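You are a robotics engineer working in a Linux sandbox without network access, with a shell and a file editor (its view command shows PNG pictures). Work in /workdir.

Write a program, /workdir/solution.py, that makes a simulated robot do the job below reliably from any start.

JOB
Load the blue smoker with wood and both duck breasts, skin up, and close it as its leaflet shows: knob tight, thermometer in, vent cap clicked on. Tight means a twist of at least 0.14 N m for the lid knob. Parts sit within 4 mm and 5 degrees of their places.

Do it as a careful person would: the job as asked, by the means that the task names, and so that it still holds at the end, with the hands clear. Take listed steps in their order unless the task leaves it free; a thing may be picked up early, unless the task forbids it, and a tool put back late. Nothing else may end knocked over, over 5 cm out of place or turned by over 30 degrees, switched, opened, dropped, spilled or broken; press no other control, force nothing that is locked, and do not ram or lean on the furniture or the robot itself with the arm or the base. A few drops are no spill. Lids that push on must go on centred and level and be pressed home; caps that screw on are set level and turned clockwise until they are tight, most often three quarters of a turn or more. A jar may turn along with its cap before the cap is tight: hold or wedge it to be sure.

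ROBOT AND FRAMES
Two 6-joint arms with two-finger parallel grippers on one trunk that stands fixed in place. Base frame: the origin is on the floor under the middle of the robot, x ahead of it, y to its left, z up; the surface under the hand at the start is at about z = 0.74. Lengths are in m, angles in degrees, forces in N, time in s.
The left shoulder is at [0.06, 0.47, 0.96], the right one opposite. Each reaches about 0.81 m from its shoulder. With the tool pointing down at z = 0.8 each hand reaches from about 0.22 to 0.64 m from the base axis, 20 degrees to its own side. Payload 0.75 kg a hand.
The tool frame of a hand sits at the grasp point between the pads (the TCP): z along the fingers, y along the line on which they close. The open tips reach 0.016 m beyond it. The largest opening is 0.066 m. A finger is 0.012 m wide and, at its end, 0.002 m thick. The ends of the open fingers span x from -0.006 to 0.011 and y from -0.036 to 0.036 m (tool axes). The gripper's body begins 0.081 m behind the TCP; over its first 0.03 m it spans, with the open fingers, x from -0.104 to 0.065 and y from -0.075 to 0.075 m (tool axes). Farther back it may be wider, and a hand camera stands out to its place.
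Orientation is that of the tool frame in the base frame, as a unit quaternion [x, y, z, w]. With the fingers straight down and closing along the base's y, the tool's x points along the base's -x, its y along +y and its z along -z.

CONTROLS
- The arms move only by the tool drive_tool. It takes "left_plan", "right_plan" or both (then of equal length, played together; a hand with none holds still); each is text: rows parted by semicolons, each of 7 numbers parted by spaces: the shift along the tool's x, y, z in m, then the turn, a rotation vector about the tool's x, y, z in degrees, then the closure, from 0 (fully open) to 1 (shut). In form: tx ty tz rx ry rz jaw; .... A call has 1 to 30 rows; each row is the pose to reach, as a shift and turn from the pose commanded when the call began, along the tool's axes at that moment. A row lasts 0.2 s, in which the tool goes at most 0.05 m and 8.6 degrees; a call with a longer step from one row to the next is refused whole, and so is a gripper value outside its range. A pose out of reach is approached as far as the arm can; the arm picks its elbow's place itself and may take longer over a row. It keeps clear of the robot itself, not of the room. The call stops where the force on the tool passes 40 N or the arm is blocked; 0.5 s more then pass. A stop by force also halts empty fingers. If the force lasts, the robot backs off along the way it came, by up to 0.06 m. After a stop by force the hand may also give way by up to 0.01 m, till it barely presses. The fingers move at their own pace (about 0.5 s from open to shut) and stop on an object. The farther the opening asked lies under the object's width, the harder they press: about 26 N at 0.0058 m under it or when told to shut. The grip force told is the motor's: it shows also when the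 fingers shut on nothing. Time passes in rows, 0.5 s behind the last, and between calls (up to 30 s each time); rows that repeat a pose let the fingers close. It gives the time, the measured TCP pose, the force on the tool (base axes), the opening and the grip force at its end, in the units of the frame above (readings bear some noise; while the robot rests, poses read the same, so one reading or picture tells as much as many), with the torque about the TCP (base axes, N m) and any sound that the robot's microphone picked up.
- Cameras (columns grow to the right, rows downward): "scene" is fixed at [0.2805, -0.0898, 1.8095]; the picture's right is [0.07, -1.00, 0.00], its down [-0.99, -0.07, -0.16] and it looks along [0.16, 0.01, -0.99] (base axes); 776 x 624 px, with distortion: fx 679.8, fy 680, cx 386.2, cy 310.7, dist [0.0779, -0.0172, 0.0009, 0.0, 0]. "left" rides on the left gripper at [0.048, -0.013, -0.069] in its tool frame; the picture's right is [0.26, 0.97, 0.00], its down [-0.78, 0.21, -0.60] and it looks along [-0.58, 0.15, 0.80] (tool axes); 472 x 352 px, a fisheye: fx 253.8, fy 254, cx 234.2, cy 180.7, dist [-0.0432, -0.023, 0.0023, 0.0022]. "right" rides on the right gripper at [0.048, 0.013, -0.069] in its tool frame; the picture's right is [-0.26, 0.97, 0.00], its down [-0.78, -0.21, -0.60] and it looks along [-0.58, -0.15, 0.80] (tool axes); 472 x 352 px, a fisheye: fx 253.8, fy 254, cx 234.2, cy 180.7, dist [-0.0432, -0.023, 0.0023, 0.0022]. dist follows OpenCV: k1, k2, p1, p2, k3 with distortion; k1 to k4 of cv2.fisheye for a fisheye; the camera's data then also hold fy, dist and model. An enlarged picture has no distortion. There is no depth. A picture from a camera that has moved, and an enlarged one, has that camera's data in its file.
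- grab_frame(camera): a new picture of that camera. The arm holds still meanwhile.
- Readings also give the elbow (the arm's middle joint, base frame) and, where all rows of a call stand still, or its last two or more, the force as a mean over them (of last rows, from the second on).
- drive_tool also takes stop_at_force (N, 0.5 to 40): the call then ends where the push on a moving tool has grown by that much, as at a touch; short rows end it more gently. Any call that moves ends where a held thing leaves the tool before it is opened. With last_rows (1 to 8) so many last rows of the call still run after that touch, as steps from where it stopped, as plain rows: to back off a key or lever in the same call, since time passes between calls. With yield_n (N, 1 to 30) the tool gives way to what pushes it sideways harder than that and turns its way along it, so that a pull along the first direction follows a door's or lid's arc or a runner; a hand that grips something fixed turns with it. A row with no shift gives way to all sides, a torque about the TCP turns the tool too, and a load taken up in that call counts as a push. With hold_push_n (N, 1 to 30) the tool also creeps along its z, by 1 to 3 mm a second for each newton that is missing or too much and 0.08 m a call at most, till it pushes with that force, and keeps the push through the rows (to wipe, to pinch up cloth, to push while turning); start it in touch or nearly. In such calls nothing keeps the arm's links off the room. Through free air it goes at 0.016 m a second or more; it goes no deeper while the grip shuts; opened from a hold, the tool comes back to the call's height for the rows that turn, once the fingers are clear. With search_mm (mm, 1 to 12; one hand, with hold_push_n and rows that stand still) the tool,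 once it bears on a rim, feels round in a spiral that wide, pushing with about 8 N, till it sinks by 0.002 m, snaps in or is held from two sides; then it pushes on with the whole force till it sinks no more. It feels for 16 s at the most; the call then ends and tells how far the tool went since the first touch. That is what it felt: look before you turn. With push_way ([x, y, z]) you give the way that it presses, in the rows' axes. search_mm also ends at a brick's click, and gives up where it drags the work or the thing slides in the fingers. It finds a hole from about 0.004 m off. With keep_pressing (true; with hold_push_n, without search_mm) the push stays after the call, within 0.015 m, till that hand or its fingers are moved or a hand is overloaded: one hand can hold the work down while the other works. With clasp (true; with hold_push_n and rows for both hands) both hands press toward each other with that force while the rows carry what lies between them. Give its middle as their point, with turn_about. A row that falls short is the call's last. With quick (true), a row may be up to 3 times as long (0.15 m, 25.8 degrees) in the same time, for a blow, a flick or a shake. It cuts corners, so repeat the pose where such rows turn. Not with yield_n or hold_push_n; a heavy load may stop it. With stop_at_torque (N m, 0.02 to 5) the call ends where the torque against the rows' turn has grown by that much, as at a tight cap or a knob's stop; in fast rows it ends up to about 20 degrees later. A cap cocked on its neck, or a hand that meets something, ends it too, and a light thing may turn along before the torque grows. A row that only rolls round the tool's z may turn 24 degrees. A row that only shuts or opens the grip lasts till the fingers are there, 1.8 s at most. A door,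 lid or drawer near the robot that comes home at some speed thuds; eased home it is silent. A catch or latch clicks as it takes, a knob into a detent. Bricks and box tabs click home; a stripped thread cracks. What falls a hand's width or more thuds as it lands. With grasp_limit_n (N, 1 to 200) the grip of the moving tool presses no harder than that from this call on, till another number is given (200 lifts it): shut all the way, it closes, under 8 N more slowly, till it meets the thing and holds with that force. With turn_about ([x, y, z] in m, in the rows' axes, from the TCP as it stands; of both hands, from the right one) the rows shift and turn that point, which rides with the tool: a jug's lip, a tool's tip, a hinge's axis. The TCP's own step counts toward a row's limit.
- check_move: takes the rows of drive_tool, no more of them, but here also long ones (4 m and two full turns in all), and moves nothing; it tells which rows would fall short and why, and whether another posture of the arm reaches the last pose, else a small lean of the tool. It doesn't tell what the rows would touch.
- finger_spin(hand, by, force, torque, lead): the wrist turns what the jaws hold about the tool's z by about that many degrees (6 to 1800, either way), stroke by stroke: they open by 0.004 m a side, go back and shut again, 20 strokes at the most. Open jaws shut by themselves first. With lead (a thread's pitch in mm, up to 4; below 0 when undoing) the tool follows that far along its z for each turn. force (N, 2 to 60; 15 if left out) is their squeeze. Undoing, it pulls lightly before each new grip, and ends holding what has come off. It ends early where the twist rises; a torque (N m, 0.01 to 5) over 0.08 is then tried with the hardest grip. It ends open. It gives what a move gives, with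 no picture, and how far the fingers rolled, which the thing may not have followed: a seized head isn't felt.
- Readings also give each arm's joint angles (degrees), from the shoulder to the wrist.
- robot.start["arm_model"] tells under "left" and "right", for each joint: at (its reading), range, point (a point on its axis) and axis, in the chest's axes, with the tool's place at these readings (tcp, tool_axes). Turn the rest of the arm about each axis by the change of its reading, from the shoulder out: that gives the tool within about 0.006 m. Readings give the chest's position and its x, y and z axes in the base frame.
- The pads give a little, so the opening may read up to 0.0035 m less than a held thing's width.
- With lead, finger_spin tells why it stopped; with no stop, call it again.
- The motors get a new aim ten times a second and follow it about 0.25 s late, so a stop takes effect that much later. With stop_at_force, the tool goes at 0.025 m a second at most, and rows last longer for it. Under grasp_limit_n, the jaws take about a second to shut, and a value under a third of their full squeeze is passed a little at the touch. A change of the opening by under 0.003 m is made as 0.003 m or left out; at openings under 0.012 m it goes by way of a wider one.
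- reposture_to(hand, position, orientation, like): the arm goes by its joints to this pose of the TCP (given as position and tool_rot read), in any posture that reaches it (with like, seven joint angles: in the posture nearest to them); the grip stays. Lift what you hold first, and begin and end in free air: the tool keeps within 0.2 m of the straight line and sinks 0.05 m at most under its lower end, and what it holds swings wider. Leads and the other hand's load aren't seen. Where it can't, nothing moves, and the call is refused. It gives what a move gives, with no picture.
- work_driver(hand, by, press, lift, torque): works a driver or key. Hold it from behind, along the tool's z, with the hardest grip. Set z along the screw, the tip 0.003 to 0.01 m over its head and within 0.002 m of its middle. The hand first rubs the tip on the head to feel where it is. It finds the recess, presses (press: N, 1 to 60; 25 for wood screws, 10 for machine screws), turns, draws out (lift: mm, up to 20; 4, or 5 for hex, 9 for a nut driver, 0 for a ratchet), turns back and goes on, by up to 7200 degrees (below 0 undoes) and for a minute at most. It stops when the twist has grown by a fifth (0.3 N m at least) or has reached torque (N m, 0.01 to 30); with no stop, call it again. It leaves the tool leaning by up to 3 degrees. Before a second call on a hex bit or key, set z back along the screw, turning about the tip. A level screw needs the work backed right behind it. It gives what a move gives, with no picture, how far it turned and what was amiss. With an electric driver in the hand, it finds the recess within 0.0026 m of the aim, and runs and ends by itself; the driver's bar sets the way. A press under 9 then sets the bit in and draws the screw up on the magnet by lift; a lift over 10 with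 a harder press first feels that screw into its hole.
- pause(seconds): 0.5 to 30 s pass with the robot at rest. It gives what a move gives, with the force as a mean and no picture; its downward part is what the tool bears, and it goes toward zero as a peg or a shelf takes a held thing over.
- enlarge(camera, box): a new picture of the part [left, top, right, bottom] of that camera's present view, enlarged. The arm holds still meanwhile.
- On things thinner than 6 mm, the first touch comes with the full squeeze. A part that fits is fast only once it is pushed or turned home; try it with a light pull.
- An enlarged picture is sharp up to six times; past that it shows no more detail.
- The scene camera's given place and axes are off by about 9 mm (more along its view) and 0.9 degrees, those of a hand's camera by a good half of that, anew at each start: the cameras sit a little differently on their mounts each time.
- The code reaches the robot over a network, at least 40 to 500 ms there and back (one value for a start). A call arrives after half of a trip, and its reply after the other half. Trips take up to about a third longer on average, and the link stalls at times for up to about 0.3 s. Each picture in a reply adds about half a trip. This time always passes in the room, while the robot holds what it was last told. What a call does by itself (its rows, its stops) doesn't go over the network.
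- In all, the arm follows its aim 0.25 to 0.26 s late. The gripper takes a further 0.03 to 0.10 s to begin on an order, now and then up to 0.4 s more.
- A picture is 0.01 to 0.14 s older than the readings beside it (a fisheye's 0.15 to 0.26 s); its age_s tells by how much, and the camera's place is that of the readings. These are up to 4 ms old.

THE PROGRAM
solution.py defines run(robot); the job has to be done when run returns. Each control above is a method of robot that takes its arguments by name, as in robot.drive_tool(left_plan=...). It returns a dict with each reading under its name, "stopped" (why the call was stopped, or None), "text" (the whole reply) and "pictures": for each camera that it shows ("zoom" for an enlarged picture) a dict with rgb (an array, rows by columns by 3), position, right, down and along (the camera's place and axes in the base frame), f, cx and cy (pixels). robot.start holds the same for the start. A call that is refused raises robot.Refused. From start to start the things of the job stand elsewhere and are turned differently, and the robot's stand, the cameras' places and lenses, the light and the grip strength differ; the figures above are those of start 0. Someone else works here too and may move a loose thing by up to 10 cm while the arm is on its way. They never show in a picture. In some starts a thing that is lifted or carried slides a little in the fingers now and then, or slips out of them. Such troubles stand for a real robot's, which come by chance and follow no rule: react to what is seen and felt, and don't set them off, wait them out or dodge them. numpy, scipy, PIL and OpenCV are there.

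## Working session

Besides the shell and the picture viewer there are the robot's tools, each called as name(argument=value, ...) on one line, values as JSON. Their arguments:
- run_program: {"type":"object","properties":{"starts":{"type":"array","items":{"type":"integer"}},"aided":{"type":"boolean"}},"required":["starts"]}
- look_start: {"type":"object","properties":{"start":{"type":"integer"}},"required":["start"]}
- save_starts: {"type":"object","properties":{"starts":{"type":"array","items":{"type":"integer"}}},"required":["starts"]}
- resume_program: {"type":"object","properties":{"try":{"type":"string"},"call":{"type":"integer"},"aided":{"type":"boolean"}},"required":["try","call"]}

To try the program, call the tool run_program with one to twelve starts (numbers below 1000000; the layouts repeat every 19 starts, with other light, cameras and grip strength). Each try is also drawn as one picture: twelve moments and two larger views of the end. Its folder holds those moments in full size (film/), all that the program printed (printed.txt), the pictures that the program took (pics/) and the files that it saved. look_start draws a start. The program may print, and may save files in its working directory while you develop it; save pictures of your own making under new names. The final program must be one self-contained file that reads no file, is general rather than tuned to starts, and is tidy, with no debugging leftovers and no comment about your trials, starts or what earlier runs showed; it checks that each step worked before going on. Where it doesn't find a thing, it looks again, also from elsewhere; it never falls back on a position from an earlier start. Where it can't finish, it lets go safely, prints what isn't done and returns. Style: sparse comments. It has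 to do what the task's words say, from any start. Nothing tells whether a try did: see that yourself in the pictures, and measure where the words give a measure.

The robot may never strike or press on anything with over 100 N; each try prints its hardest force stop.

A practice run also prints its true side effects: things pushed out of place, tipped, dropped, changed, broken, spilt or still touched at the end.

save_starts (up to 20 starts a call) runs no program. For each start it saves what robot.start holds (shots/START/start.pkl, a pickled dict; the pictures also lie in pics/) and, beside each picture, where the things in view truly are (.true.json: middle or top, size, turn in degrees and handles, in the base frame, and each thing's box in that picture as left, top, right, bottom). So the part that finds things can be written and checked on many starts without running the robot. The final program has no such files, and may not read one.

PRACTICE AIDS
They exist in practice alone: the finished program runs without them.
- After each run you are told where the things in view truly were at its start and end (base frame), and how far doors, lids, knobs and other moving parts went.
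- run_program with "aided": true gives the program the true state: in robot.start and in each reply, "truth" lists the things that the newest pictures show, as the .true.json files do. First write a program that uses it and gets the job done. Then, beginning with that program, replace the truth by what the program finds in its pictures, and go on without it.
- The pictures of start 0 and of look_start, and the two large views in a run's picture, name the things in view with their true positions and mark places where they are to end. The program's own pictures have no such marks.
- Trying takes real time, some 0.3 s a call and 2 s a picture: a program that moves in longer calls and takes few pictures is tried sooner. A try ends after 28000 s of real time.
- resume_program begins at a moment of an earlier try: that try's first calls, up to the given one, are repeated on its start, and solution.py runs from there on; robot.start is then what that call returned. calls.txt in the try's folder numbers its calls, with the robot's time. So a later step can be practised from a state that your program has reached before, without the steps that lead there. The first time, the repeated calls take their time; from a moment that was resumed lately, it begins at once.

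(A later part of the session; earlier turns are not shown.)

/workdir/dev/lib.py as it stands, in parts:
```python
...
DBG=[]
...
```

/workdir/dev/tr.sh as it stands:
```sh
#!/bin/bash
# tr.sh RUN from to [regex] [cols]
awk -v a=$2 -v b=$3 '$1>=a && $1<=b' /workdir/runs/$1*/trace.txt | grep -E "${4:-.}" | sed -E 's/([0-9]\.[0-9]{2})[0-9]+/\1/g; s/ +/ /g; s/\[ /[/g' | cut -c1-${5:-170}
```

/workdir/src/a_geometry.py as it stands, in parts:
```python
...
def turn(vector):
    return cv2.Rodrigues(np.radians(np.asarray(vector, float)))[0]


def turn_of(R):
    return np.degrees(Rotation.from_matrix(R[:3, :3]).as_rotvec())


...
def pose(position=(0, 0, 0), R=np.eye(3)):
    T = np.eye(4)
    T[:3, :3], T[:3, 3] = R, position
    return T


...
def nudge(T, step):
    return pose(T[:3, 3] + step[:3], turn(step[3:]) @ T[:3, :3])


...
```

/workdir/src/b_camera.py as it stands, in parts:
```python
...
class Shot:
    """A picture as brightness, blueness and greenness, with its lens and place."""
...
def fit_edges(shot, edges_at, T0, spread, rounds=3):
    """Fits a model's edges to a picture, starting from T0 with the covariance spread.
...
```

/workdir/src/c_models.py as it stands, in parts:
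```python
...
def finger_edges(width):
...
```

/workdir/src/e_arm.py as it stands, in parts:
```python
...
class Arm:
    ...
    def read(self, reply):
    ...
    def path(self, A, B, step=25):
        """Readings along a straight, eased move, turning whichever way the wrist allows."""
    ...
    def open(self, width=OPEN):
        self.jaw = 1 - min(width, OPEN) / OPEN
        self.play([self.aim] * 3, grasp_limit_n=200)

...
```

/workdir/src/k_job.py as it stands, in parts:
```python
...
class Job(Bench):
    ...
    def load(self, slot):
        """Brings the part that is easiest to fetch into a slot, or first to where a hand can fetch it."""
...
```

```bash
cd /workdir; cat src/b_camera.py; grep -n "def finger_edges" -A28 src/c_models.py; grep -n "def finger_solids" -B2 -A16 src/c_models.py; cat src/d_belief.py | sed -n 68,120p; cat dev/sv.py
```

```text
# ---------------------------------------------------------------- pictures

def sample(image, pixels, mode=cv2.INTER_LINEAR):
    pixels = pixels.astype("f4")
    return cv2.remap(image, pixels[..., 0], pixels[..., 1], mode, borderMode=cv2.BORDER_CONSTANT)


class Shot:
    """A picture as brightness, blueness and greenness, with its lens and place."""

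    def __init__(self, data):
        self.lens = data
        u, _, v = np.linalg.svd(np.c_[data["right"], data["down"], data["along"]])
        self.T = pose(np.array(data["position"]) * 1000, u @ v)
        self.size = np.array(data["rgb"].shape[1::-1])
        r, g, b = np.moveaxis(cv2.GaussianBlur(data["rgb"].astype("f4"), (0, 0), 0.7), 2, 0)
        total = r + g + b + 30
        self.tones = np.dstack([np.log(total) / 2, 1.5 * (b - r) / total, (2 * g - r - b) / total])
        self.free = np.pad(np.ones(self.size[::-1] - 6, "u1"), 3)
        self.fisheye = data.get("model") == "fisheye"
        if self.fisheye:
            y, x = np.mgrid[:self.size[1], :self.size[0]]
            radius = np.hypot(x - data["cx"], y - data["cy"]).astype(int)
            lit = np.bincount(radius.ravel(), total.ravel() > 100) / np.maximum(1, np.bincount(radius.ravel()))
            self.free[radius > np.nonzero(lit > 0.15)[0].max(initial=200) - 8] = 0

    def project(self, points):
        lens = self.lens
        x, y, z = np.moveaxis((np.asarray(points, float) - self.T[:3, 3]) @ self.T[:3, :3], -1, 0)
        if self.fisheye:
            r = np.hypot(x, y) + 1e-9
            t, k = np.arctan2(r, z), lens["dist"]
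            q = np.minimum(t * t, 2)
            gain = t * (1 + q * (k[0] + q * (k[1] + q * (k[2] + q * k[3])))) / r
            a, b = x * gain, y * gain
        else:
            a, b = x / np.maximum(z, 1), y / np.maximum(z, 1)
            if "dist" in lens:
                q, k = np.minimum(a * a + b * b, 2), lens["dist"]
                gain = 1 + q * (k[0] + q * (k[1] + q * k[4]))
                a, b = (a * gain + 2 * k[2] * a * b + k[3] * (q + 2 * a * a),
                        b * gain + k[2] * (q + 2 * b * b) + 2 * k[3] * a * b)
        return np.stack([lens["f"] * a + lens["cx"], lens.get("fy", lens["f"]) * b + lens["cy"]], -1)

    def hide(self, T, solid, margin):
        """Masks the pixels that a solid covers, with a margin in mm."""
        corners = apply(T, solid.corners)
        cloud = (corners[:, None] + corners[None]).reshape(-1, 3) / 2
        depth = (cloud - self.T[:3, 3]) @ self.T[:3, 2]
        if (depth > 5).sum() < 3:
            return
        hull = cv2.convexHull(np.clip(self.project(cloud[depth > 5]), -5000, 5000).astype("i4"))
        reach = margin * self.lens["f"] / max(60, norm(corners.mean(0) - self.T[:3, 3]))
        cv2.fillConvexPoly(self.free, hull, 0)
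        cv2.polylines(self.free, [hull], True, 0, int(2 * reach) + 1)


def fit_edges(shot, edges_at, T0, spread, rounds=3):
    """Fits a model's edges to a picture, starting from T0 with the covariance spread.

    Returns the step from T0, its information matrix, and the share and number of edge points matched.
    """
    rng = np.random.default_rng(0)
    root = np.linalg.cholesky(spread + 1e-8 * np.eye(6))
    z, doubt = np.zeros(6), np.eye(6) * 1.5
    for stage in range(rounds + 2):
        T = nudge(T0, root @ z)
        edges = edges_at(T)
        points = apply(T, edges[:, :3])
        u = shot.project(points)
        seen = sample(shot.free, np.r_[u, [[0, 0]]][None], cv2.INTER_NEAREST)[0, :-1] > 0
        if seen.sum() < 8:
            return np.zeros(6), np.zeros((6, 6)), 0.0, 0
        edges, points, u = edges[seen], points[seen], u[seen]
        tangent = unit(shot.project(points + 0.1 * edges[:, 3:6] @ T[:3, :3].T) - u)
        normal = np.c_[-tangent[:, 1], tangent[:, 0]]
        normal *= np.sign(((shot.project(points + 0.1 * edges[:, 6:9] @ T[:3, :3].T) - u) * normal).sum(1))[:, None]
        J = np.stack([((shot.project(apply(nudge(T, d / 100), edges[:, :3])) - u) * normal).sum(1) * 100
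                      for d in np.eye(6)], 1)
        A, index = J @ root, np.arange(len(u))
        reach = np.clip(1.5 * np.sqrt(((A @ doubt) * A).sum(1)), 3, 10)[:, None, None] * np.linspace(-1, 1, 7)[:, None]
        weight = edges[:, 12] * sample(shot.free, u[:, None] + normal[:, None] * reach, cv2.INTER_NEAREST).all(1) + 1e-6
        searching = stage < rounds
        pitch = max(0.5, np.sqrt(np.mean(((A @ doubt) * A).sum(1))) / 8) if searching else 0.5
        half = 28 if searching else 10
        offsets = np.arange(-half - 2, half + 3) * pitch
        lines = u[:, None] + normal[:, None] * offsets[:, None]
        profile = sample(cv2.GaussianBlur(shot.tones, (0, 0), min(pitch, 12)) if pitch > 0.8 else shot.tones, lines)
        slope, cue = profile[:, 4:] - profile[:, :-4], edges[:, None, 9:12]
        free = sample(shot.free, lines, cv2.INTER_NEAREST)
        free, size = free[:, 4:] * free[:, :-4], norm(slope, axis=2)
        response = size * np.where(cue.any(2), 0.1 + np.maximum((unit(slope) * cue).sum(2), 0) ** 2, 1) * free
        if searching:
            score = np.where(free > 0, response / (response + 0.15), 0.15) * weight[:, None]
            score = cv2.GaussianBlur(score.astype("f4"), (7, 1), 1.2, sigmaY=0.01)
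            crowd = rng.standard_normal((3000, 6)) @ np.linalg.cholesky(doubt).T
            for _ in range(5):
                bins = np.clip(np.rint(crowd @ A.T / pitch).astype(int) + half, 0, 2 * half)
                merit = score[index, bins].sum(1) / weight.sum() - 0.004 * ((crowd + z) ** 2).sum(1)
                best = crowd[np.argsort(-merit)[:60]]
                scatter = np.linalg.cholesky(np.cov(best.T) * 0.3 + doubt * 1e-5)
                crowd = np.r_[best, best[rng.integers(0, 60, 900)] + rng.standard_normal((900, 6)) @ scatter.T]
            z = z + best[0]
            doubt = inv(inv(doubt) + A.T @ A / len(A) * 6 / max(2 * pitch, 1.2) ** 2)
            continue
        k = np.clip((response * np.exp(-0.08 * offsets[2:-2] ** 2)).argmax(1), 1, 2 * half - 1)
        for _ in range(2):
            rises = [response[index, k + s] > response[index, k] for s in (1, -1)]
            k = np.clip(k + rises[0] - rises[1], 1, 2 * half - 1)
        left, peak, right = (response[index, k + s] for s in (-1, 0, 1))
        shift = (k - half + np.clip((right - left) / (4 * peak - 2 * left - 2 * right + 1e-6), -1, 1)) * pitch
        trust, step = weight * peak ** 2 / (peak ** 2 + 0.04 ** 2), np.zeros(6)
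        slack = max(0.7, 0.25 * shot.lens["f"] / norm(T[:3, 3] - shot.T[:3, 3]))
        for _ in range(8):
            miss = (shift - A @ step) / slack
            w = trust / (1 + miss ** 2) ** 2 / (2 * slack) ** 2
            step = np.linalg.solve(A.T @ (A * w[:, None]) + np.eye(6), A.T @ (w * shift) - z)
        z = z + step
    matched = trust * (abs(miss) < 1.7)
    DBG.append((shot, u + normal * (A @ step)[:, None], matched / weight))  # DEV
    return root @ z, J.T @ (J * w[:, None]), matched.sum() / weight.sum(), int((matched > weight / 2).sum())
172:def finger_edges(width):
173-    rows = []
174-    for s in (-1, 1):
175-        y, out = s * (width / 2 + 0.12), s * EY
176-        inner, outer = np.array([-0.36, s * 0.1, -1]), np.array([0.2, s * 0.43, -1])
177-        rows += [line([-1, y, 16.1], [5, y, 16.1], out - EZ, DARKER, count=8),
178-                 line([-2.1, y, 16] + 3 * inner, [-2.1, y, 16] + 50 * inner, out, DARKER, count=24),
179-                 line([7.5, y + s * 2.15, 16] + 2 * outer, [7.5, y + s * 2.15, 16] + 30 * outer, -EX, DARKER)]
180-    return np.vstack(rows)
181-
182-
183-def visible_edges(kind, T, eye, others, floor=0.0):
184-    """The edges of a thing at T that others, listed as (kind, pose), do not hide with their parts above a floor."""
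185-    local = apply(inv(T), eye)
186-    parts = [outline.edges(local) for outline in kind.outlines]
187-    tones = np.vstack([np.tile(o.tone, (len(p), 1)) for o, p in zip(kind.outlines, parts)] + [kind.marks[:, :3]])
188-    rows = np.vstack(parts + [kind.marks])
189-    behind, nearest = np.tile(np.array(WOOD), (len(rows), 1)), np.full(len(rows), np.inf)
190-    clear, sight = np.ones(len(rows), bool), apply(T, rows[:, :3]) - eye
191-    own = 1 - 3 / norm(sight, axis=1)
192-    foreign = np.minimum(own, (floor - eye[2]) / np.minimum(sight[:, 2], -1e-3))
193-    for other, place in [(kind, T)] + others:
194-        into = inv(place) @ T
195-        start, points = apply(into, local), apply(into, rows[:, :3])
196-        for solid in other.solids:
197-            t = solid.crossing(start, points, -0.8 if place is T else 0.3)
198-            clear &= t > (own if place is T else foreign)
199-            behind[t < nearest], nearest = other.tone, np.minimum(t, nearest)
200-    contrast = tones - behind
156-
157-
158:def finger_solids(width):
159-    """The two fingers, each as a blade and a knuckle, in the tool frame."""
160-    blade = [(-2.1, 0, 16), (7.5, 0, 16), (-2.1, 2.2, 16), (7.5, 2.2, 16),
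161-             (-26, 6, -50), (21, 6, -50), (-26, 30, -50), (21, 30, -50)]
162-    knuckle = [(x, y, z) for x, z in ((18, -35), (30, -47), (28, -60), (20, -81), (-22, -81), (-27, -50))
163-               for y in (6, 26 if z > -55 else 38)]
164-    return [Solid((np.array(part) + width / 2 * EY) * [1, s, 1]) for part in (blade, knuckle) for s in (-1, 1)]
165-
166-
167-@lru_cache(None)
168-def hand_body(width):
169-    return Body(finger_solids(width) + HAND_BODY)
170-
171-
172-def finger_edges(width):
173-    rows = []
174-    for s in (-1, 1):
        value = self.value[name]
        return nudge(value, step) if value.ndim == 2 else value + step

    def put(self, name, value, sd):
        """Sets a block afresh, independent of all others."""
        if name not in self.slots:
            self.slots[name] = np.arange(len(sd)) + len(self.cov)
            self.cov = np.pad(self.cov, (0, len(sd)))
        slot = self.slots[name]
        self.value[name] = value
        self.cov[slot], self.cov[:, slot] = 0, 0
        self.cov[slot, slot] = np.square(sd)

    def blur(self, name, sd):
        self.cov[self.slots[name], self.slots[name]] += np.square(sd)

    def fade(self, name, keep, sd):
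        slot = self.slots[name]
        self.value[name] = self.value[name] * keep
        self.cov[slot] *= keep
        self.cov[:, slot] *= keep
        self.blur(name, np.sqrt(1 - keep ** 2) * np.array(sd))

    def slope(self, function, names):
        """A pose that depends on the named blocks, and its derivative."""
        T, H = function(), np.zeros((6, len(self.cov)))
        for name in set(names):
            saved = self.value[name]
            for column, step in zip(self.slots[name], np.eye(len(self.slots[name])) * 1e-3):
                self.value[name] = self.moved(name, step)
                H[:, column] = between(T, function()) * 1e3
                self.value[name] = saved
        return T, H

    def derive(self, name, function, names, sd):
        """Replaces a pose by a function of the present state."""
        T, H = self.slope(function, names)
        slot, cross = self.slots[name], H @ self.cov
        self.cov[slot], self.cov[:, slot] = cross, cross.T
        self.cov[np.ix_(slot, slot)] = cross @ H.T + np.diag(np.square(sd))
        self.value[name] = T

    def absorb(self, H, spread, step, information):
        """Takes in a step that was fitted with spread as its prior."""
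        gain = self.cov @ H.T
        change = gain @ np.linalg.solve(spread, step)
        self.cov = self.cov - gain @ np.linalg.solve(information @ spread + np.eye(len(step)), information) @ gain.T
        self.cov = (self.cov + self.cov.T) / 2
        self.value = {name: self.moved(name, change[slot]) for name, slot in self.slots.items()}
# sv.py RUN k n1 n2 ... : overlay of the fits of shots
from lib import *
def load(run,n):
    d=pickle.load(open(glob.glob(f'/workdir/runs/{run}*/shot{n:03d}.pkl')[0],'rb')); s=Shot(d['lens']); s.T=d['T']; s.d=d; s.free0=s.free.copy(); s.free=np.unpackbits(d["free"])[:s.free.size].reshape(s.free.shape); return s
if __name__=='__main__':
    ims=[]
    for a in sys.argv[3:]:
        n,*b=a.split(':'); s=load(sys.argv[1],int(n)); k=float(sys.argv[2])
        im=show(s,[(s,u,w) for u,w in s.d['dbg']],k)
        if b: l,t,r,bt=[int(int(v)*k) for v in b[0].split(',')]; im=im[t:bt,l:r]
        ims.append(label(im,n))
    pack(ims)
```

```bash
cd /workdir/dev; ls ../runs/054_start163/pics | head -8; cat lib.py | head -60; python3 sv.py 054_start163 1.5 34 39 44 46
```

```text
000_left.json
000_left.png
000_right.json
000_right.png
000_scene.json
000_scene.png
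003_left.json
003_left.png
import glob,pickle,sys,json
DBG=[]
for _f in sorted(glob.glob('/workdir/src/[a-y]_*.py')): exec(compile(open(_f).read(),_f,'exec'))
np.set_printoptions(precision=2,suppress=True,linewidth=170)
NAMES={'smoker pan':'pan','cherry wood block':'block','drip guard':'guard','wire smoker grid':'grid','cured duck breast':'duck','smoker lid':'lid','lid thermometer':'thermometer','lid knob':'knob','vent cap':'cap','thermometer stand':'stand','narrow meat board':'board'}
def tpose(t): return flat(t['centre'][0]*1000,t['centre'][1]*1000,t['yaw'],t['foot_top_z'][0]*1000)
def readT(r,h): return pose(np.array(r[h+'_position'])*1000,Rotation.from_quat(r[h+'_tool_rot']).as_matrix())
def readq(r,h):
    side=1 if h=='left' else -1
    q=np.array(r[h+'_joint angles'])[[0,1,3,4,5,6]]*[-side,1,1,-side,1,-side]
    J=jacobian(side,q)/.04; e=between(fk(side,q),readT(r,h))/.04
    return q+np.linalg.solve(J.T@J+np.eye(6)/.035**2,J.T@e)
def show(shot,dbg=(),k=1,gamma=.65,mask=False,crop=0):
    im=(255*(shot.lens['rgb'][:,:,::-1]/255)**gamma).astype('u1')
    if mask: im[shot.free==0]=im[shot.free==0]//2+np.array([60,0,60],'u1')
    im=cv2.resize(im,None,fx=k,fy=k,interpolation=cv2.INTER_CUBIC if k>1 else cv2.INTER_AREA); U=[]
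    for s,u,w in dbg:
        if s is not shot: continue
        U.append(u)
        for x,a in zip(u,w): cv2.circle(im,(int((x[0]+.5)*k*8-4),int((x[1]+.5)*k*8-4)),8,(0,255,0) if a>.3 else (0,0,255),-1,cv2.LINE_AA,3)
    if crop and U:
        U=np.vstack(U)*k; lo=np.maximum(0,U.min(0)-crop).astype(int); hi=(U.max(0)+crop).astype(int); im=im[lo[1]:hi[1],lo[0]:hi[0]]
    return im
def pack(ims,W=1500,out='/workdir/dev/v.png'):
    rows=[];cur=[]
    for i in ims:
        if cur and sum(x.shape[1]+4 for x in cur)+i.shape[1]>W: rows.append(cur);cur=[]
        cur.append(i)
    rows.append(cur); o=[]
    for r in rows:
        H=max(x.shape[0] for x in r); o.append(np.hstack([np.pad(x,((0,H+4-x.shape[0]),(0,4),(0,0))) for x in r]))
    W=max(m.shape[1] for m in o); cv2.imwrite(out,np.vstack([np.pad(m,((0,0),(0,W-m.shape[1]),(0,0))) for m in o]))
def label(im,t):
    im=np.ascontiguousarray(im); cv2.putText(im,t,(3,13),0,.45,(0,0,0),3); cv2.putText(im,t,(3,13),0,.45,(0,255,255),1); return im
exec(open('/workdir/dev/devpre.py').read())
VERB=[0]; np.set_printoptions(precision=2)
def trace(*a):
    if VERB[0]: print(*a)
def keep(shot): pass
World.focus=None
class R: pass
def start_world(st,cls=None):
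    r=R(); r.start=pickle.load(open(f'/workdir/shots/{st}/start.pkl','rb')); return (cls or World)(r)
```

View /workdir/dev/v.png

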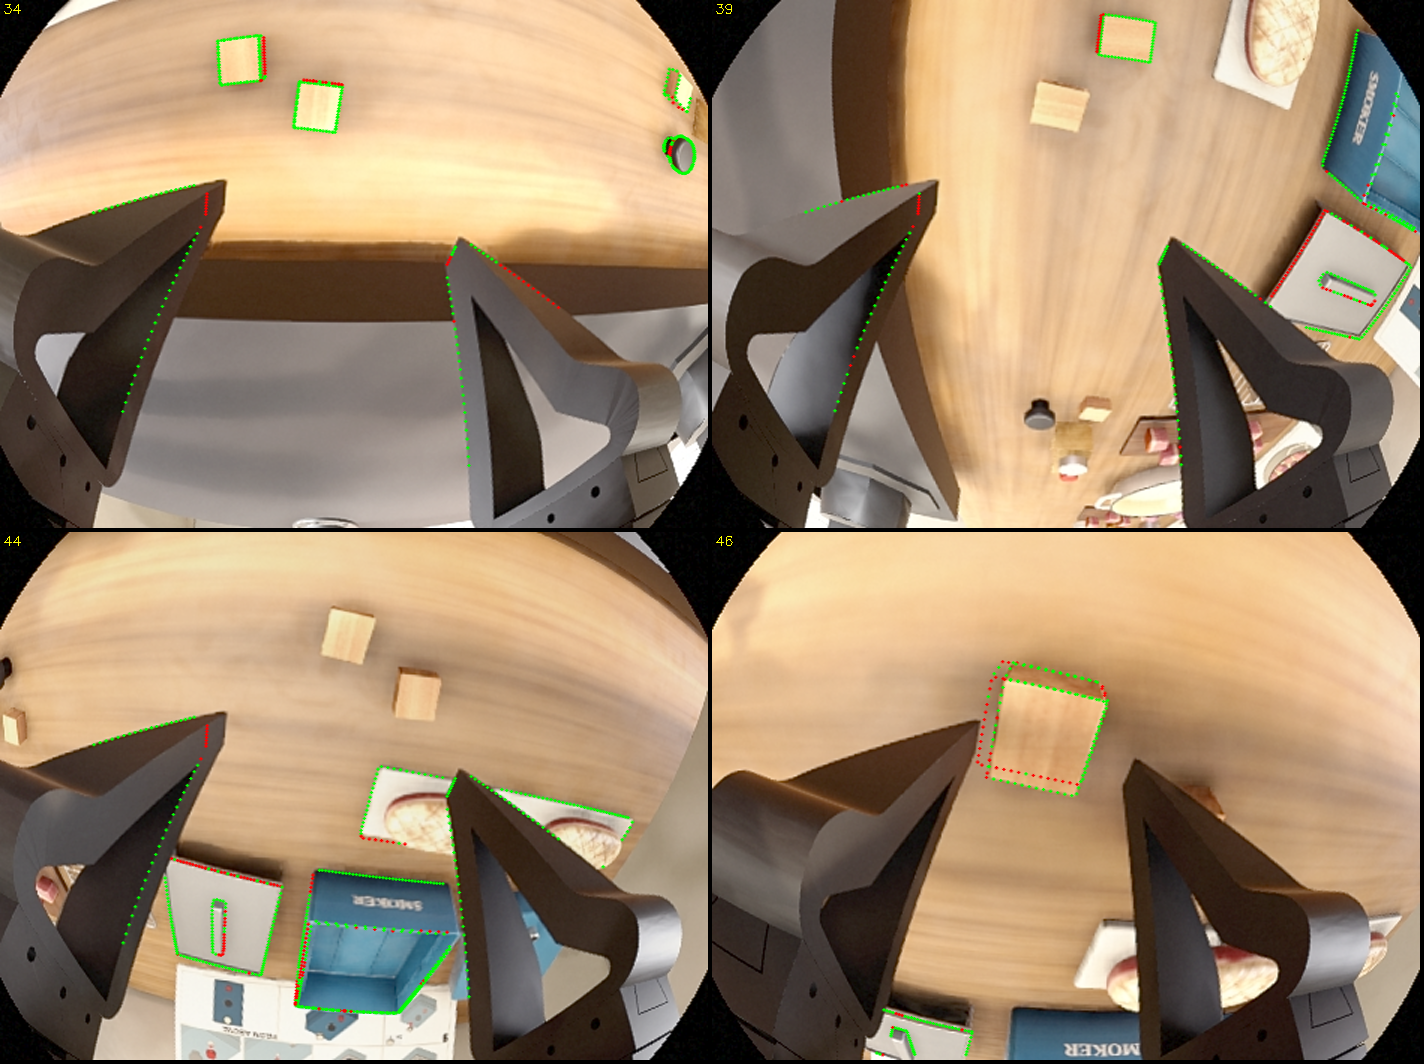

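```bash
cd /workdir/dev; grep -n "^def line" -A10 ../src/*.py | head -20; cat ../runs/054_start163/pics/003_left.json; ls -d ../runs/*/ | wc -l; for d in ../runs/0[2-5]*/; do grep -E "^[0-9]+ +fit (left|right)" $d/trace.txt 2>/dev/null | awk '$1<30 && /sd \[4/' | awk -v d=$(basename $d) '{printf "%s %s %s %s %s\n", d,$1,$3,$4,$5}'; done > cal.txt; wc -l cal.txt; awk '{print $4, $5}' cal.txt | sort | uniq -c | sort -k3 -n | tr '\n' ';'; df -h /workdir | tail -1
```

```text
../src/c_models.py:17:def line(a, b, inward, cue=ANY, weight=1.0, count=20):
../src/c_models.py-18-    return edge_rows(np.linspace(a, b, count), unit(np.subtract(b, a)), inward, cue, weight)
../src/c_models.py-19-
../src/c_models.py-20-
../src/c_models.py-21-def ring(centre, radius, cue, weight=1.0, count=24):
../src/c_models.py-22-    out = np.array([rz(a)[:, 0] for a in np.arange(count) * 360 / count])
../src/c_models.py-23-    return edge_rows(centre + radius * out, np.cross(EZ, out), -out, cue, weight)
../src/c_models.py-24-
../src/c_models.py-25-
../src/c_models.py-26-def frame(x, y, z, cue, weight):
../src/c_models.py-27-    return [side for s in (-1, 1) for side in (line([s * x, 6 - y, z], [s * x, y - 6, z], -s * EX, cue, weight, 26),
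{"position": [0.3123, 0.188, 1.0607], "right": [-0.2504, 0.9681, -0.0042], "down": [0.7752, 0.2031, 0.5982], "along": [0.5799, 0.1466, -0.8014], "f": 253.8, "cx": 234.2, "cy": 180.7, "fy": 254.0, "dist": [-0.0432, -0.023, 0.0023, 0.0022], "model": "fisheye", "age_s": 0.232}131
188 cal.txt
      1 BAD 0.4;      1 BAD 0.57;      2 BAD 0.6;      1 BAD 0.61;      4 BAD 0.63;      3 BAD 0.64;      2 BAD 0.68;      3 BAD 0.69;      1 BAD 0.7;      1 BAD 0.71;      1 BAD 0.73;      3 BAD 0.75;      2 BAD 0.76;      1 BAD 0.77;      2 BAD 0.78;      1 BAD 0.79;      1 ok 0.79;      1 ok 0.8;      2 BAD 0.8;      1 BAD 0.81;      1 BAD 0.82;      1 ok 0.82;      1 BAD 0.84;      1 ok 0.84;      2 BAD 0.86;      1 ok 0.87;      3 BAD 0.87;      1 BAD 0.88;      1 ok 0.88;      6 BAD 0.89;      3 BAD 0.9;      3 ok 0.9;      1 ok 0.91;      2 BAD 0.91;      2 BAD 0.92;     10 ok 0.92;     10 ok 0.93;      7 ok 0.94;     13 ok 0.95;     15 ok 0.96;     20 ok 0.97;     23 ok 0.98;     24 ok 0.99;      3 ok 1.0;/dev/vda        252G   40G   42G  49% /
```

```bash
cd /workdir/dev; cat > cal1.py <<'E'
from lib import *
import os,re
items=[]
for d in sorted(glob.glob('/workdir/runs/0*/')):
    if not os.path.exists(d+'trace.txt'): continue
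    tr=open(d+'trace.txt').read().splitlines()
    if not tr or not tr[0].split()[:2]==['1','jump']: continue
    for h in ('left','right'):
        ns=[int(l.split()[0]) for l in tr if re.match(r'\d+ +fit %s '%h,l)]
        ims=[]
        for n in ns[:8]:
            f=d+'pics/%03d_%s'%(n,h)
            if os.path.exists(f+'.png'):
                j=json.load(open(f+'.json')); j['rgb']=cv2.imread(f+'.png')[:,:,::-1].copy(); ims.append((n,j))
        if ims: items.append((d.split('/')[-2],h,ims))
print(len(items),sum(len(i[2]) for i in items))
pickle.dump(items,open('cal.pkl','wb'))
E
python3 cal1.py
```

```text
105 142
```

```bash
cd /workdir/dev; cat > cal1.py <<'E'
from lib import *
import os,re
items=[]
for d in sorted(glob.glob('/workdir/runs/0*/')):
    if not os.path.exists(d+'trace.txt'): continue
    tr=open(d+'trace.txt').read().splitlines()
    if not tr or not tr[0].split()[:2]==['1','jump']: continue
    for h in ('left','right'):
        ns=[int(l.split()[0]) for l in tr if re.match(r'\d+ +fit %s '%h,l)]
        looks={int(l.split()[0]):int(l.split()[3][1:]) for l in tr if re.match(r'\d+ look %s '%h,l)}
        ims=[]
        for n in ns[:9]:
            f=d+'pics/%03d_%s'%(n,h)
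            if n in looks and os.path.exists(d+'shot%03d.pkl'%looks[n]):
                ims.append((n,pickle.load(open(d+'shot%03d.pkl'%looks[n],'rb'))['lens']))
            elif os.path.exists(f+'.png'):
                j=json.load(open(f+'.json')); j['rgb']=cv2.imread(f+'.png')[:,:,::-1].copy(); ims.append((n,j))
        if ims: items.append((d.split('/')[-2],h,ims))
print(len(items),sum(len(i[2]) for i in items))
pickle.dump(items,open('cal.pkl','wb'))
E
python3 cal1.py; cat > cal2.py <<'E'
from lib import *
import time
items=pickle.load(open('cal.pkl','rb'))
def mount(side):
    axes = np.c_[[0.256 * side, 0.9667, 0], [-0.7756, 0.2054 * side, -0.5969], [-0.577, 0.1528 * side, 0.8023]]
    return pose([47.8, -12.6 * side, -70], turn(turn_of(axes)))
def fitf(shot,side,off=np.zeros(6),sd=4,edges=None,rounds=4):
    M=nudge(mount(side),off); shot.T=M
    spread=np.diag([sd]*3+[0.4]*3)**2
    # the tool as seen; rotation about the camera is a shift of the tool
    H=np.eye(6); H[:3,3:]=np.radians(np.cross(np.eye(3),-M[:3,3]).T)
    spread=H@spread@H.T
    DBG.clear()
    step,info,share,count=fit_edges(shot,lambda T:finger_edges(66) if edges is None else edges,np.eye(4),spread,rounds)
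    cam=inv(nudge(np.eye(4),step))@M
    return cam,share,(DBG[-1][2] if DBG else np.zeros(104))
if __name__=='__main__':
    out=[]
    part=int(sys.argv[1])
    for name,h,ims in items[part::2]:
        side=1 if h=='left' else -1
        res=[]
        for n,l in ims:
            s=Shot(l)
            for off in ([0,0,0],[0,0,5],[0,0,-5],[0,4,0],[0,-4,0]):
                cam,share,m=fitf(s,side,np.r_[off,0,0,0])
                res.append((n,tuple(off),share,cam,m))
        out.append((name,h,res))
    pickle.dump(out,open(f'cal_out{part}.pkl','wb'))
E
time (python3 cal2.py 0 & python3 cal2.py 1; wait)
```

```text
168 1283
Still running in the background as job /tmp/bash_jobs.1000/06eb76f834b8 (pid 19263).
```

```bash
cd /workdir/dev; ./tr.sh 054_start151 489 554 . 200 | grep -vE "play|miss \[|FIND" | head -150
```

```text
489 zoom #165
489 fit pan ok 0.85 284 [0.1 0.1 0.3 0. -0. -0. ] sd [1.5 1.6 1.5 0.1 0.1 0.7]
489 fit duck 1 ok 0.59 51 [-1.2 1.5 -1.4 -0. 0. -0.3] sd [2.3 3.5 7.9 0.6 0.6 1.8]
489 fit duck 1 ok 0.59 51 [-1.2 1.2 -2. -0. 0. -0.5] sd [4.6 5.3 7.9 0.6 0.6 4.4]
489 INSPECT duck 1 0.59 [-1.2 -47.8 49.5] 1.6 0.3
489 AUDIT duck 1 vs pan err [0.3 -0.8 -0.5] yaw -0.3 tilt est 0.2 true 0 true rel [-2. -48. 50.] yaw 0.0
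489 fit duck 2 ok 0.6 52 [0.4 -1.7 -5.4 -0. -0. -0.1] sd [2.3 3.4 7.9 0.6 0.6 1.7]
489 fit duck 2 ok 0.59 51 [0.4 -1.8 -5.5 -0. -0. -0.1] sd [4.6 5.3 7.9 0.6 0.6 4.3]
489 INSPECT duck 2 0.6 [-0.2 46.8 49.5] 0.3 0.5
489 AUDIT duck 2 vs pan err [-0.2 -1.1 -0.5] yaw -0.5 tilt est 0.2 true 0 true rel [-1. 47. 50.] yaw 0.0
489 STATE [('lid', 'pan', 0, 55)]
489 GRASP lid left (15, 35, 10) [595.4 162.1 740.2]
492 look left #166 at [595.1 168.5 916.4] q [-21.5 39.4 65.5 -32.3 53.9 63.2]
492 fit left ok 0.94 100 [-0. 0. 0. 0. 0. 0.] sd [0.2 0.2 0.2 0.2 0.1 0.2]
492 fit lid ok 0.74 70 [2.7 3.2 0.9 0.2 -0.4 0.2] sd [1.8 2. 1.5 0.3 0.4 0.4]
492 fit board ok 0.55 32 [-1.8 1.8 2.3 -0.1 0.3 -0.3] sd [1.1 1.2 1.4 0.3 0.3 0.3]
494 look left #167 at [592.1 171.2 855.1] q [-21.1 43.4 69.9 -35.6 47.4 69.2]
494 fit board BAD 0.39 19 [-0.2 0.1 0.2 -0. 0. -0. ] sd [0.9 1.1 1. 0.3 0.3 0.2]
494 fit lid ok 0.79 101 [-1. 1. 0.6 0.1 -0.1 -0.1] sd [1. 1. 0.9 0.3 0.3 0.5]
496 look left #168 at [591.1 172. 821.7] q [-21.1 46. 71.8 -38. 43.6 73. ]
496 fit lid ok 0.59 82 [-0. 0.4 0.4 0. -0. -0.1] sd [0.8 0.8 0.7 0.2 0.2 0.5]
496 fit lid ok 0.58 79 [-0.1 0.9 0.5 0.2 0.1 -0.4] sd [4.6 4.6 2.1 0.6 0.6 4.1]
502 look left #169 at [591.4 171.2 798.7] q [-21.2 48.4 72.1 -39.8 41.3 75.1]
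502 fit lid ok 0.53 56 [0. -0.2 -0.2 0.1 -0. 0. ] sd [0.6 0.6 0.6 0.2 0.2 0.3]
502 fit lid ok 0.67 64 [0.3 -1.4 -0.6 0.3 0.1 -0.9] sd [4.5 4.5 2.1 0.6 0.5 4. ]
502 AUDIT lid vs world err [3.7 -4.1 0.2] yaw -1.4 tilt est 0.1 true 0 
505 look left #170 at [591.5 170.8 821.4] q [-21.3 46.2 71.6 -37.9 43.3 72.8]
505 fit lid ok 0.71 58 [-0.3 -0.5 0.4 -0.5 -0.7 0.5] sd [1.1 1.3 1.3 2. 1.6 1.5]
510 look left #171 at [294.2 -143.4 876.8] q [-68.1 44.8 62.8 -6.8 37.2 10.3]
510 fit lid ok 0.78 59 [-0.2 0.1 0. -0.2 0.1 -0. ] sd [0.6 0.7 0.6 1. 0.5 0.5]
510 fit pan ok 0.57 18 [-0.1 0.3 -0.1 -0. 0. 0. ] sd [1.7 2. 1.3 0.4 0.3 0.4]
510 AUDIT lid vs pan err [-0.9 -4.3 -1. ] yaw -0.7 tilt est 0.4 true 1 true rel [-3. 1. 79.] yaw 1.0
511 zoom #172
511 fit lid BAD 0.4 35 [0.6 -0.1 -1.4 -0. -0. 0.1] sd [1.5 1.1 1.9 0.8 0.5 0.5]
511 fit pan BAD 0.46 8 [-0.1 -0.1 -0.1 0. -0. -0. ] sd [0.5 0.7 1.5 0.1 0.1 0.2]
511 AUDIT lid vs pan err [-0.9 -4.3 -1. ] yaw -0.7 tilt est 0.4 true 1 true rel [-3. 1. 79.] yaw 1.0
516 look left #173 at [293.8 -143.4 867.1] q [-68.1 45.4 63.7 -7. 35.8 11. ]
516 fit lid ok 0.81 61 [-0.1 0.1 -0. -0. 0.1 0. ] sd [0.5 0.6 0.5 0.9 0.4 0.5]
516 fit pan BAD 0.44 14 [-0. -0.1 0. -0. -0. -0. ] sd [1.7 0.8 1.3 0.3 0.3 0.4]
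516 AUDIT lid vs pan err [-0.3 -3.9 -0.8] yaw -0.0 tilt est 0.2 true 1 true rel [-3. 0. 69.] yaw 0.0
517 zoom #174
517 fit lid BAD 0.65 57 [0.9 1.8 -2.9 -0.2 -0. 0. ] sd [1.5 1.1 1.9 0.7 0.4 0.5]
517 fit pan BAD 0.63 11 [-0. -0. -0. -0. 0. -0.] sd [0.5 0.7 1.5 0.1 0.1 0.2]
517 AUDIT lid vs pan err [-0.3 -3.9 -0.8] yaw -0.0 tilt est 0.2 true 1 true rel [-3. 0. 69.] yaw 0.0
520 look left #175 at [293.7 -142.8 865.8] q [-68.2 45.5 63.8 -6.9 35.8 11. ]
520 fit lid ok 0.82 62 [-0.1 0. -0. 0. 0. 0. ] sd [0.4 0.6 0.5 0.8 0.4 0.4]
520 fit pan ok 0.49 18 [0. 0.1 0. 0. 0. 0. ] sd [1.7 0.9 1.3 0.3 0.3 0.4]
520 AUDIT lid vs pan err [-0.5 -4.2 -0.2] yaw -0.1 tilt est 0.1 true 1 true rel [-4. 0. 67.] yaw 0.0
521 zoom #176
521 fit lid BAD 0.38 33 [0.5 -0.3 -0.9 -0. -0. 0.1] sd [1.5 1. 1.9 0.7 0.4 0.5]
521 fit pan BAD 0.44 7 [-0. -0.1 -0.1 0. -0. -0. ] sd [0.5 0.7 1.5 0.1 0.1 0.2]
521 AUDIT lid vs pan err [-0.5 -4.2 -0.2] yaw -0.1 tilt est 0.1 true 1 true rel [-4. 0. 67.] yaw 0.0
524 lowered to -1.0 rest 3.2 [-0.1 1.1 -4.2 0.1 0.2 0.3]
525 lowered to -2.5 rest 3.1 [-0.3 2.3 -5.6 0.4 0.4 0.2]
525 REST lid 3.13
526 look left #177 at [294. -144.9 857. ] q [-68.3 46.5 63.8 -6.5 34.5 11. ]
526 fit lid ok 0.68 52 [0.3 0.1 0.3 0.6 -1. -0.5] sd [2. 2.1 2. 2.1 2. 2. ]
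526 LEVEL lid 3.1 [1.5 -0.7] 1.4
526 AUDIT lid vs pan err [-1.1 -5.5 -0.6] yaw 0.3 tilt est 1.4 true 3 true rel [-3. 1. 59.] yaw -1.0
531 look left #178 at [294.2 -142.8 866. ] q [-68. 45.3 64.3 -7.7 35.1 10.5]
531 fit lid ok 0.69 53 [-0.1 -0. 0.1 0. 0.2 0. ] sd [0.6 0.7 0.7 1.1 0.5 0.5]
531 fit pan ok 0.51 20 [-0.1 1.2 -0. -0. 0. 0.2] sd [2. 1.3 1.3 0.3 0.3 0.6]
531 AUDIT lid vs pan err [-1.4 -6.9 -0.5] yaw 0.1 tilt est 0.1 true 3 true rel [-5. 1. 68.] yaw 0.0
532 zoom #179
532 fit lid BAD 0.28 25 [0.4 0.6 -0.3 0.7 0.3 -0.6] sd [1.5 1.1 1.9 0.9 0.5 0.5]
532 fit pan BAD 0.13 3 [-0.1 0.1 0. -0. 0. 0.1] sd [1.1 1. 1.5 0.1 0.1 0.5]
532 AUDIT lid vs pan err [-1.4 -6.9 -0.5] yaw 0.1 tilt est 0.1 true 3 true rel [-5. 1. 68.] yaw 0.0
536 look left #180 at [294.5 -141.1 863.3] q [-67.9 45.5 64.2 -7.4 35.7 10.1]
536 fit lid ok 0.69 54 [-0.1 0. 0. -0. 0.1 -0. ] sd [0.5 0.6 0.6 1. 0.5 0.4]
536 fit pan BAD 0.18 12 [-0. 0.2 -0. -0. 0. -0. ] sd [1.9 0.9 1.3 0.3 0.3 0.5]
536 AUDIT lid vs pan err [-0.2 -6.5 -0.4] yaw 0.2 tilt est 0.8 true 3 true rel [-7. 0. 65.] yaw 0.0
537 zoom #181
537 fit lid BAD 0.31 27 [0.2 0.5 -0.4 0.6 0.3 -0.6] sd [1.5 1.1 1.9 0.8 0.5 0.5]
537 fit pan BAD 0.09 1 [-0.1 -0.1 -0. 0. -0. -0. ] sd [1.1 1. 1.5 0.1 0.1 0.5]
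537 AUDIT lid vs pan err [-0.2 -6.5 -0.4] yaw 0.2 tilt est 0.8 true 3 true rel [-7. 0. 65.] yaw 0.0
541 look left #182 at [295.3 -142. 867. ] q [-68. 45.3 64. -7. 35.8 9.9]
541 fit lid ok 0.71 54 [-0.1 0. 0. 0. 0.1 -0. ] sd [0.5 0.6 0.6 0.9 0.5 0.4]
541 fit pan BAD 0.2 12 [0. -0.2 0. 0. 0. 0. ] sd [1.9 0.9 1.3 0.3 0.3 0.5]
541 AUDIT lid vs pan err [-0.3 -6.5 -0.6] yaw 0.3 tilt est 0.5 true 3 true rel [-6. 1. 69.] yaw 0.0
542 zoom #183
542 fit lid BAD 0.32 28 [0.1 0.5 -0.5 0.6 0.3 -0.5] sd [1.5 1.1 1.9 0.7 0.5 0.4]
542 fit pan BAD 0.21 3 [-0.5 -0.3 -0.1 0. -0. 0. ] sd [1.1 1. 1.5 0.1 0.1 0.5]
542 AUDIT lid vs pan err [-0.3 -6.5 -0.6] yaw 0.3 tilt est 0.5 true 3 true rel [-6. 1. 69.] yaw 0.0
545 lowered to -1.0 rest 1.2 [0.3 -0.8 -2.2 -0.7 -0.2 0.5]
546 lowered to -2.5 rest 1.2 [0.2 -0.9 -3.7 -0.7 -0.1 0.5]
546 REST lid 1.15
547 look left #184 at [294.4 -141.5 854.9] q [-68. 46.3 64.3 -7.5 35. 11.2]
547 fit lid ok 0.75 56 [0.6 0.5 -0.3 -0.5 -0.6 0.1] sd [2. 2.1 2.1 2.1 2. 2. ]
547 LEVEL lid 1.2 [0.7 -0. ] 0.6
547 AUDIT lid vs pan err [-0.9 -5. -0.1] yaw -0.4 tilt est 0.6 true 1 true rel [-6. 1. 56.] yaw 0.0
551 look left #185 at [294. -141.3 905.1] q [-67.9 43. 60.3 -6.7 42.5 10.5]
551 fit lid ok 0.72 88 [-0.1 3. 0.5 -0.1 0.1 0.2] sd [2.8 2.3 1.3 0.4 0.4 2.1]
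551 fit lid ok 0.76 95 [0.3 3.3 0.6 -0.3 0.3 0.1] sd [5.3 5.1 2.4 0.6 0.6 4.5]
551 AUDIT lid vs pan err [-0.6 -3.4 0. ] yaw -0.1 tilt est 0.2 true 0 true rel [-7. 1. 55.] yaw 0.0
553 SURVEY #186
553 fit lid BAD 0.66 145 [1. 1.2 0.2 -0. 0. -0.1] sd [1.2 1.3 1.5 0.2 0.2 0.5]
553 fit stand BAD 0.8 91 [0.2 -0.1 -0.1 -0. 0.1 -0. ] sd [0.3 0.7 3.9 0.3 0.3 0.3]
553 fit board BAD 0.98 140 [0. -0.1 -0.4 0. 0. -0. ] sd [0.4 0.4 1.2 0.1 0.1 0.1]
553 fit knob BAD 0.99 54 [0.1 0. 0.3 0.1 0.1 0. ] sd [0.4 3.6 8.6 0.6 0.6 3. ]
553 fit thermometer BAD 0.98 88 [0.1 0.1 0.2 -0.1 0.2 -0. ] sd [0.5 1.2 8.5 0.7 0.7 2. ]
553 fit cap BAD 0.99 50 [0.1 0.3 1.6 0. 0.2 0. ] sd [0.4 2.2 12.4 1. 1. 2. ]
554 zoom #187
554 fit lid ok 0.7 147 [0.4 1.5 -1.2 0.1 0. -0. ] sd [1.9 2. 1.5 0.2 0.2 0.9]
554 fit lid ok 0.69 145 [0.4 1.5 -1.2 0.1 0. -0. ] sd [4.4 4.5 1.5 0.2 0.2 4.1]
554 STATE [('knob', 'lid', 0, 44)]
554 GRASP knob right (75, 0, 8) [308.7 -261.4 740.2]
```

```bash
cd /workdir; cat src/c_models.py | sed -n 1,156p
```

```text
# ---------------------------------------------------------------- shapes of the things
# A thing's frame is at the middle of its foot. An edge row holds a point, its tangent, the way
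# inward, the change of tone expected on going inward (or zeros) and a weight.

WOOD, BLUE, STEEL, BLACK = (0, -0.26, 0), (-0.15, 0.44, 0.06), (0, 0, 0), (-0.45, 0, 0)
WHITE, RED, SKIN, SHINY = (0.15, -0.03, 0), (-0.1, -0.74, -0.5), (0.05, -0.25, -0.05), (0.3, 0, 0)
ANY, DARKER, LIGHTER = (0, 0, 0), (-1, 0, 0), (1, 0, 0)


def edge_rows(points, tangents, inward, cue, weight):
    parts = (tangents, inward, cue)
    return np.c_[points, np.hstack([np.broadcast_to(p, points.shape) for p in parts]), np.full(len(points), weight)]


def line(a, b, inward, cue=ANY, weight=1.0, count=20):
    return edge_rows(np.linspace(a, b, count), unit(np.subtract(b, a)), inward, cue, weight)


def ring(centre, radius, cue, weight=1.0, count=24):
    out = np.array([rz(a)[:, 0] for a in np.arange(count) * 360 / count])
    return edge_rows(centre + radius * out, np.cross(EZ, out), -out, cue, weight)


def frame(x, y, z, cue, weight):
    return [side for s in (-1, 1) for side in (line([s * x, 6 - y, z], [s * x, y - 6, z], -s * EX, cue, weight, 26),
                                               line([6 - x, s * y, z], [x - 6, s * y, z], -s * EY, cue, weight, 16))]


class Outline:
    """The rim, and the sharp edges inside it, of a convex shape as seen from a point."""

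    def __init__(self, corners, tone, count, weight=1.0, creases=0.0):
        hull = ConvexHull(corners)
        self.corners, self.tone, self.count, self.weight, self.creases = corners, tone, count, weight, creases
        self.middle, self.planes = hull.points[hull.vertices].mean(0), hull.equations
        self.ends, self.faces, cosine = creases_of(hull)
        self.sharp = cosine < 0.5

    def edges(self, eye):
        front = self.planes[:, :3] @ eye + self.planes[:, 3] > 0
        one, other = front[self.faces[0]], front[self.faces[1]]
        rim = one != other
        use = rim | (one & other & self.sharp & (self.creases > 0))
        a, b, rim = self.ends[0][use], self.ends[1][use], rim[use]
        if not len(a):
            return np.zeros((0, 13))
        length = norm(unit(a - eye) - unit(b - eye), axis=1)
        total = np.cumsum(length)
        at = (np.arange(self.count) + 0.5) / self.count * total[-1]
        k = np.searchsorted(total, at)
        points = b[k] + (a[k] - b[k]) * ((total[k] - at) / length[k])[:, None]
        rows = edge_rows(points, unit(b[k] - a[k]), unit(self.middle - points), ANY, self.weight)
        rows[rim[k], 9:12] = np.nan
        rows[~rim[k], 12] *= self.creases
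        return rows


def lathe(profile, y=0):
    return np.array([rz(a) @ [r, 0, z] + y * EY for a in range(0, 360, 9) for r, z in profile])


def stack(levels, corner=0.0):
    """Corners of rounded rectangles given as half length, half width and height."""
    return np.array([np.r_[np.sign(rz(a)[:2, 0]) * [x - corner, y - corner], z] + corner * rz(a)[:, 0]
                     for a in np.add.outer([0, 90, 180, 270], [1, 45, 89]).ravel() for x, y, z in levels])


def breast(profile, power=2.7):
    t = np.radians(np.arange(0, 360, 7.5))
    x, y = (np.sign(v) * abs(v) ** (2 / power) for v in (np.cos(t), np.sin(t)))
    return np.vstack([np.c_[x * a, y * b, np.full(len(t), z)] for a, b, z in profile])


class Kind(Body):
    def __init__(self, size, tone, solids, outlines, marks=(), least=0.55):
        super().__init__(solids)
        self.size, self.tone, self.outlines = np.array(size, float), tone, outlines
        self.marks = np.vstack([np.zeros((0, 13)), *marks])
        self.least = least  # the share of its edges that a true match shows


def grid_wires():
    thin, thick = (lathe([(r, -1), (r, 1)])[::3] for r in (0.8, 1.35))
    wires = [Outline((thin * [1, 1, 56])[:, [2, 0, 1]] + [0, 12.03 * k, 2.6], SHINY, 8, 0.3) for k in range(-7, 8) if k]
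    for half, far, order in ((54, 96.7, [2, 0, 1]), (88, 61.7, [0, 2, 1])):
        wires += [Outline((thick * [1, 1, half])[:, order] + np.array([s * far, 1.6, 0])[order], SHINY, 36)
                  for s in (-1, 1)]
    return wires


PAN_WALLS = [part for s in (-1, 1) for part in (box((s * 65, s * 68), (-103, 103), (0, 62)),
                                                box((-68, 68), (s * 100, s * 103), (0, 62)),
                                                box((s * 60, s * 65), (-81, 81), (42, 46.5)))]
RIBS = Body([box((s * 24.5, s * 26.5), (-80, 80), (3, 7)) for s in (-1, 1)])
COLLAR, GROMMET, NEEDLE = -70.1, 83.3, 206
BLOCK = np.array([[s * x * k, s * y * k, z] for x, y in ((15.95, 12.45), (-14.4, 14)) for s in (-1, 1)
                  for k, z in ((0.98, 0.1), (1, 16.8))])
LID_PARTS = [slab(63, 98, 0, 7), slab(67, 102, 7, 39.5), drum(3, 40, 52), drum(8, 40, 52, COLLAR),
             drum(8, 40, 48, GROMMET)]


def lid_kind(*foot):
    return Kind((136, 206, 52), BLUE, LID_PARTS,
                [Outline(stack([*foot, (68, 103, 37.5), (66, 101, 40)], 5.5), BLUE, 140),
                 Outline(lathe([(8, 40), (8, 47), (7, 48)], GROMMET), BLACK, 24),
                 Outline(lathe([(8, 40), (8, 52)], COLLAR), STEEL, 20, 0.6),
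                 Outline(lathe([(3, 40), (3, 52)]), STEEL, 12, 0.6)],
                [ring([0, COLLAR, 52], 5.3, DARKER, 0.6, 16)])


CLOSED = lid_kind((66.9, 101.9, -52.4), (68, 103, -48.4))  # on the pan, the two have one outline
KINDS = {
    "pan": Kind((136, 206, 62), BLUE, PAN_WALLS + [slab(66, 101, 0, 3)],
                [Outline(stack([(66.9, 101.9, 2.6), (68, 103, 6.6), (68, 103, 61.2)], 5), BLUE, 160)],
                frame(65.3, 100.3, 62, DARKER, 1) + frame(67.8, 102.8, 61.5, ANY, 0.6)),
    "lid": lid_kind((68, 103, 7.2)),
    "guard": Kind((112, 188, 37), SHINY,
                  [slab(55, 93, 0, 26.5), slab(6, 50, 26, 37), box((-56, 56), (91, 94), (26, 30.5)),
                   box((-56, 56), (-94, -91), (26, 30.5))],
                  [Outline(stack([(56, 94, 26.8), (56, 94, 30)]), STEEL, 120),
                   Outline(stack([(6, 50, 26.5), (6, 50, 35), (4, 48, 37)]), SHINY, 40, 0.7)]),
    "grid": Kind((127, 197, 30), STEEL, [slab(62, 97, 0, 1), slab(20, 1.5, 2, 30)],
                 grid_wires() + [Outline(stack([(19.8, 1.3, 3), (19.8, 1.3, 29.3)]), WOOD, 30, 0.7, 1)], least=0.45),
    "block": Kind((32, 28, 17), WOOD, [Solid(BLOCK)], [Outline(BLOCK, WOOD, 72, creases=1)], least=0.6),
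    "duck": Kind((112, 50, 26), SKIN, [Solid(breast([(55, 24, 0), (55, 24, 14), (35, 13, 25)])[::3])],
                 [Outline(breast([(52.6, 22.2, 0), (55.6, 25.2, 6), (55.6, 25.2, 11), (53.2, 22.8, 18.6),
                                  (39.6, 16.2, 24.5)]), SKIN, 80)], least=0.45),
    "knob": Kind((36, 36, 28), BLACK, [drum(17.5, 14, 27.5), drum(10, 0, 14)],
                 [Outline(lathe([(15, 14.1), (16.9, 15.1), (17.7, 17), (17.7, 25), (16.8, 27), (15, 27.8)]), BLACK, 60),
                  Outline(lathe([(10, 0), (10, 14)]), BLACK, 24, 0.7)]),
    "cap": Kind((24, 24, 17), RED, [drum(12, 0, 17)],
                [Outline(lathe([(11.9, 0), (11.9, 15.3), (11.4, 16.4), (10.3, 16.9)]), RED, 50)],
                [ring([0, 0, -0.2], 8.3, DARKER, count=24)]),
    "thermometer": Kind((36, 36, 53), STEEL, [drum(18, 40, 52.4), drum(2, 0, 40)],
                        [Outline(lathe([(18, 40), (18, 52.4)]), STEEL, 30, 0.4),
                         Outline(lathe([(2, 0), (2, 34)]), STEEL, 24, 0.6)],
                        [ring([0, 0, 52.4], 17.8, LIGHTER, count=48), ring([0, 0, 52.8], 1.7, DARKER, count=10)]),
    "stand": Kind((80, 44, 40), WOOD, [slab(40, 22, 0, 40)],
                  [Outline(stack([(40, 22, 0), (40, 22, 40)]), WOOD, 110, creases=1)]),
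    "board": Kind((280, 66, 8), WHITE, [slab(140, 33, 0, 8)],
                  [Outline(stack([(140, 33, 0.5), (140, 33, 7.5)], 2), WHITE, 140)]),
}

# The leaflet's steps: the sort of part, what bears it, and its place along and above that.
SLOTS = [("block", "pan", 56, 3.3), ("block", "pan", 0, 3.3), ("block", "pan", -56, 3.3), ("guard", "pan", 0, 3.3),
         ("grid", "pan", 0, 46.5), ("duck", "pan", 46.6, 49.5), ("duck", "pan", -46.6, 49.5), ("lid", "pan", 0, 55),
         ("knob", "lid", 0, 44), ("cap", "lid", COLLAR, 41.5), ("thermometer", "lid", GROMMET, 14)]

TIP = np.array([2.7, 0, 16])
HAND_BODY = [box((-25, 38), (-75, 75), (-108, -81)), box((-104, -30), (-23, 23), (-140, -92)),
             box((-30, 32), (-32, 32), (-215, -100)), box((38, 68), (-27, 27), (-92, -65))]
HOUSING = Body(HAND_BODY)
PLATFORM = Kind((82, 1120, 95), BLACK, [box((100, 182), (-560, 560), (TABLE, 835))], [])
```

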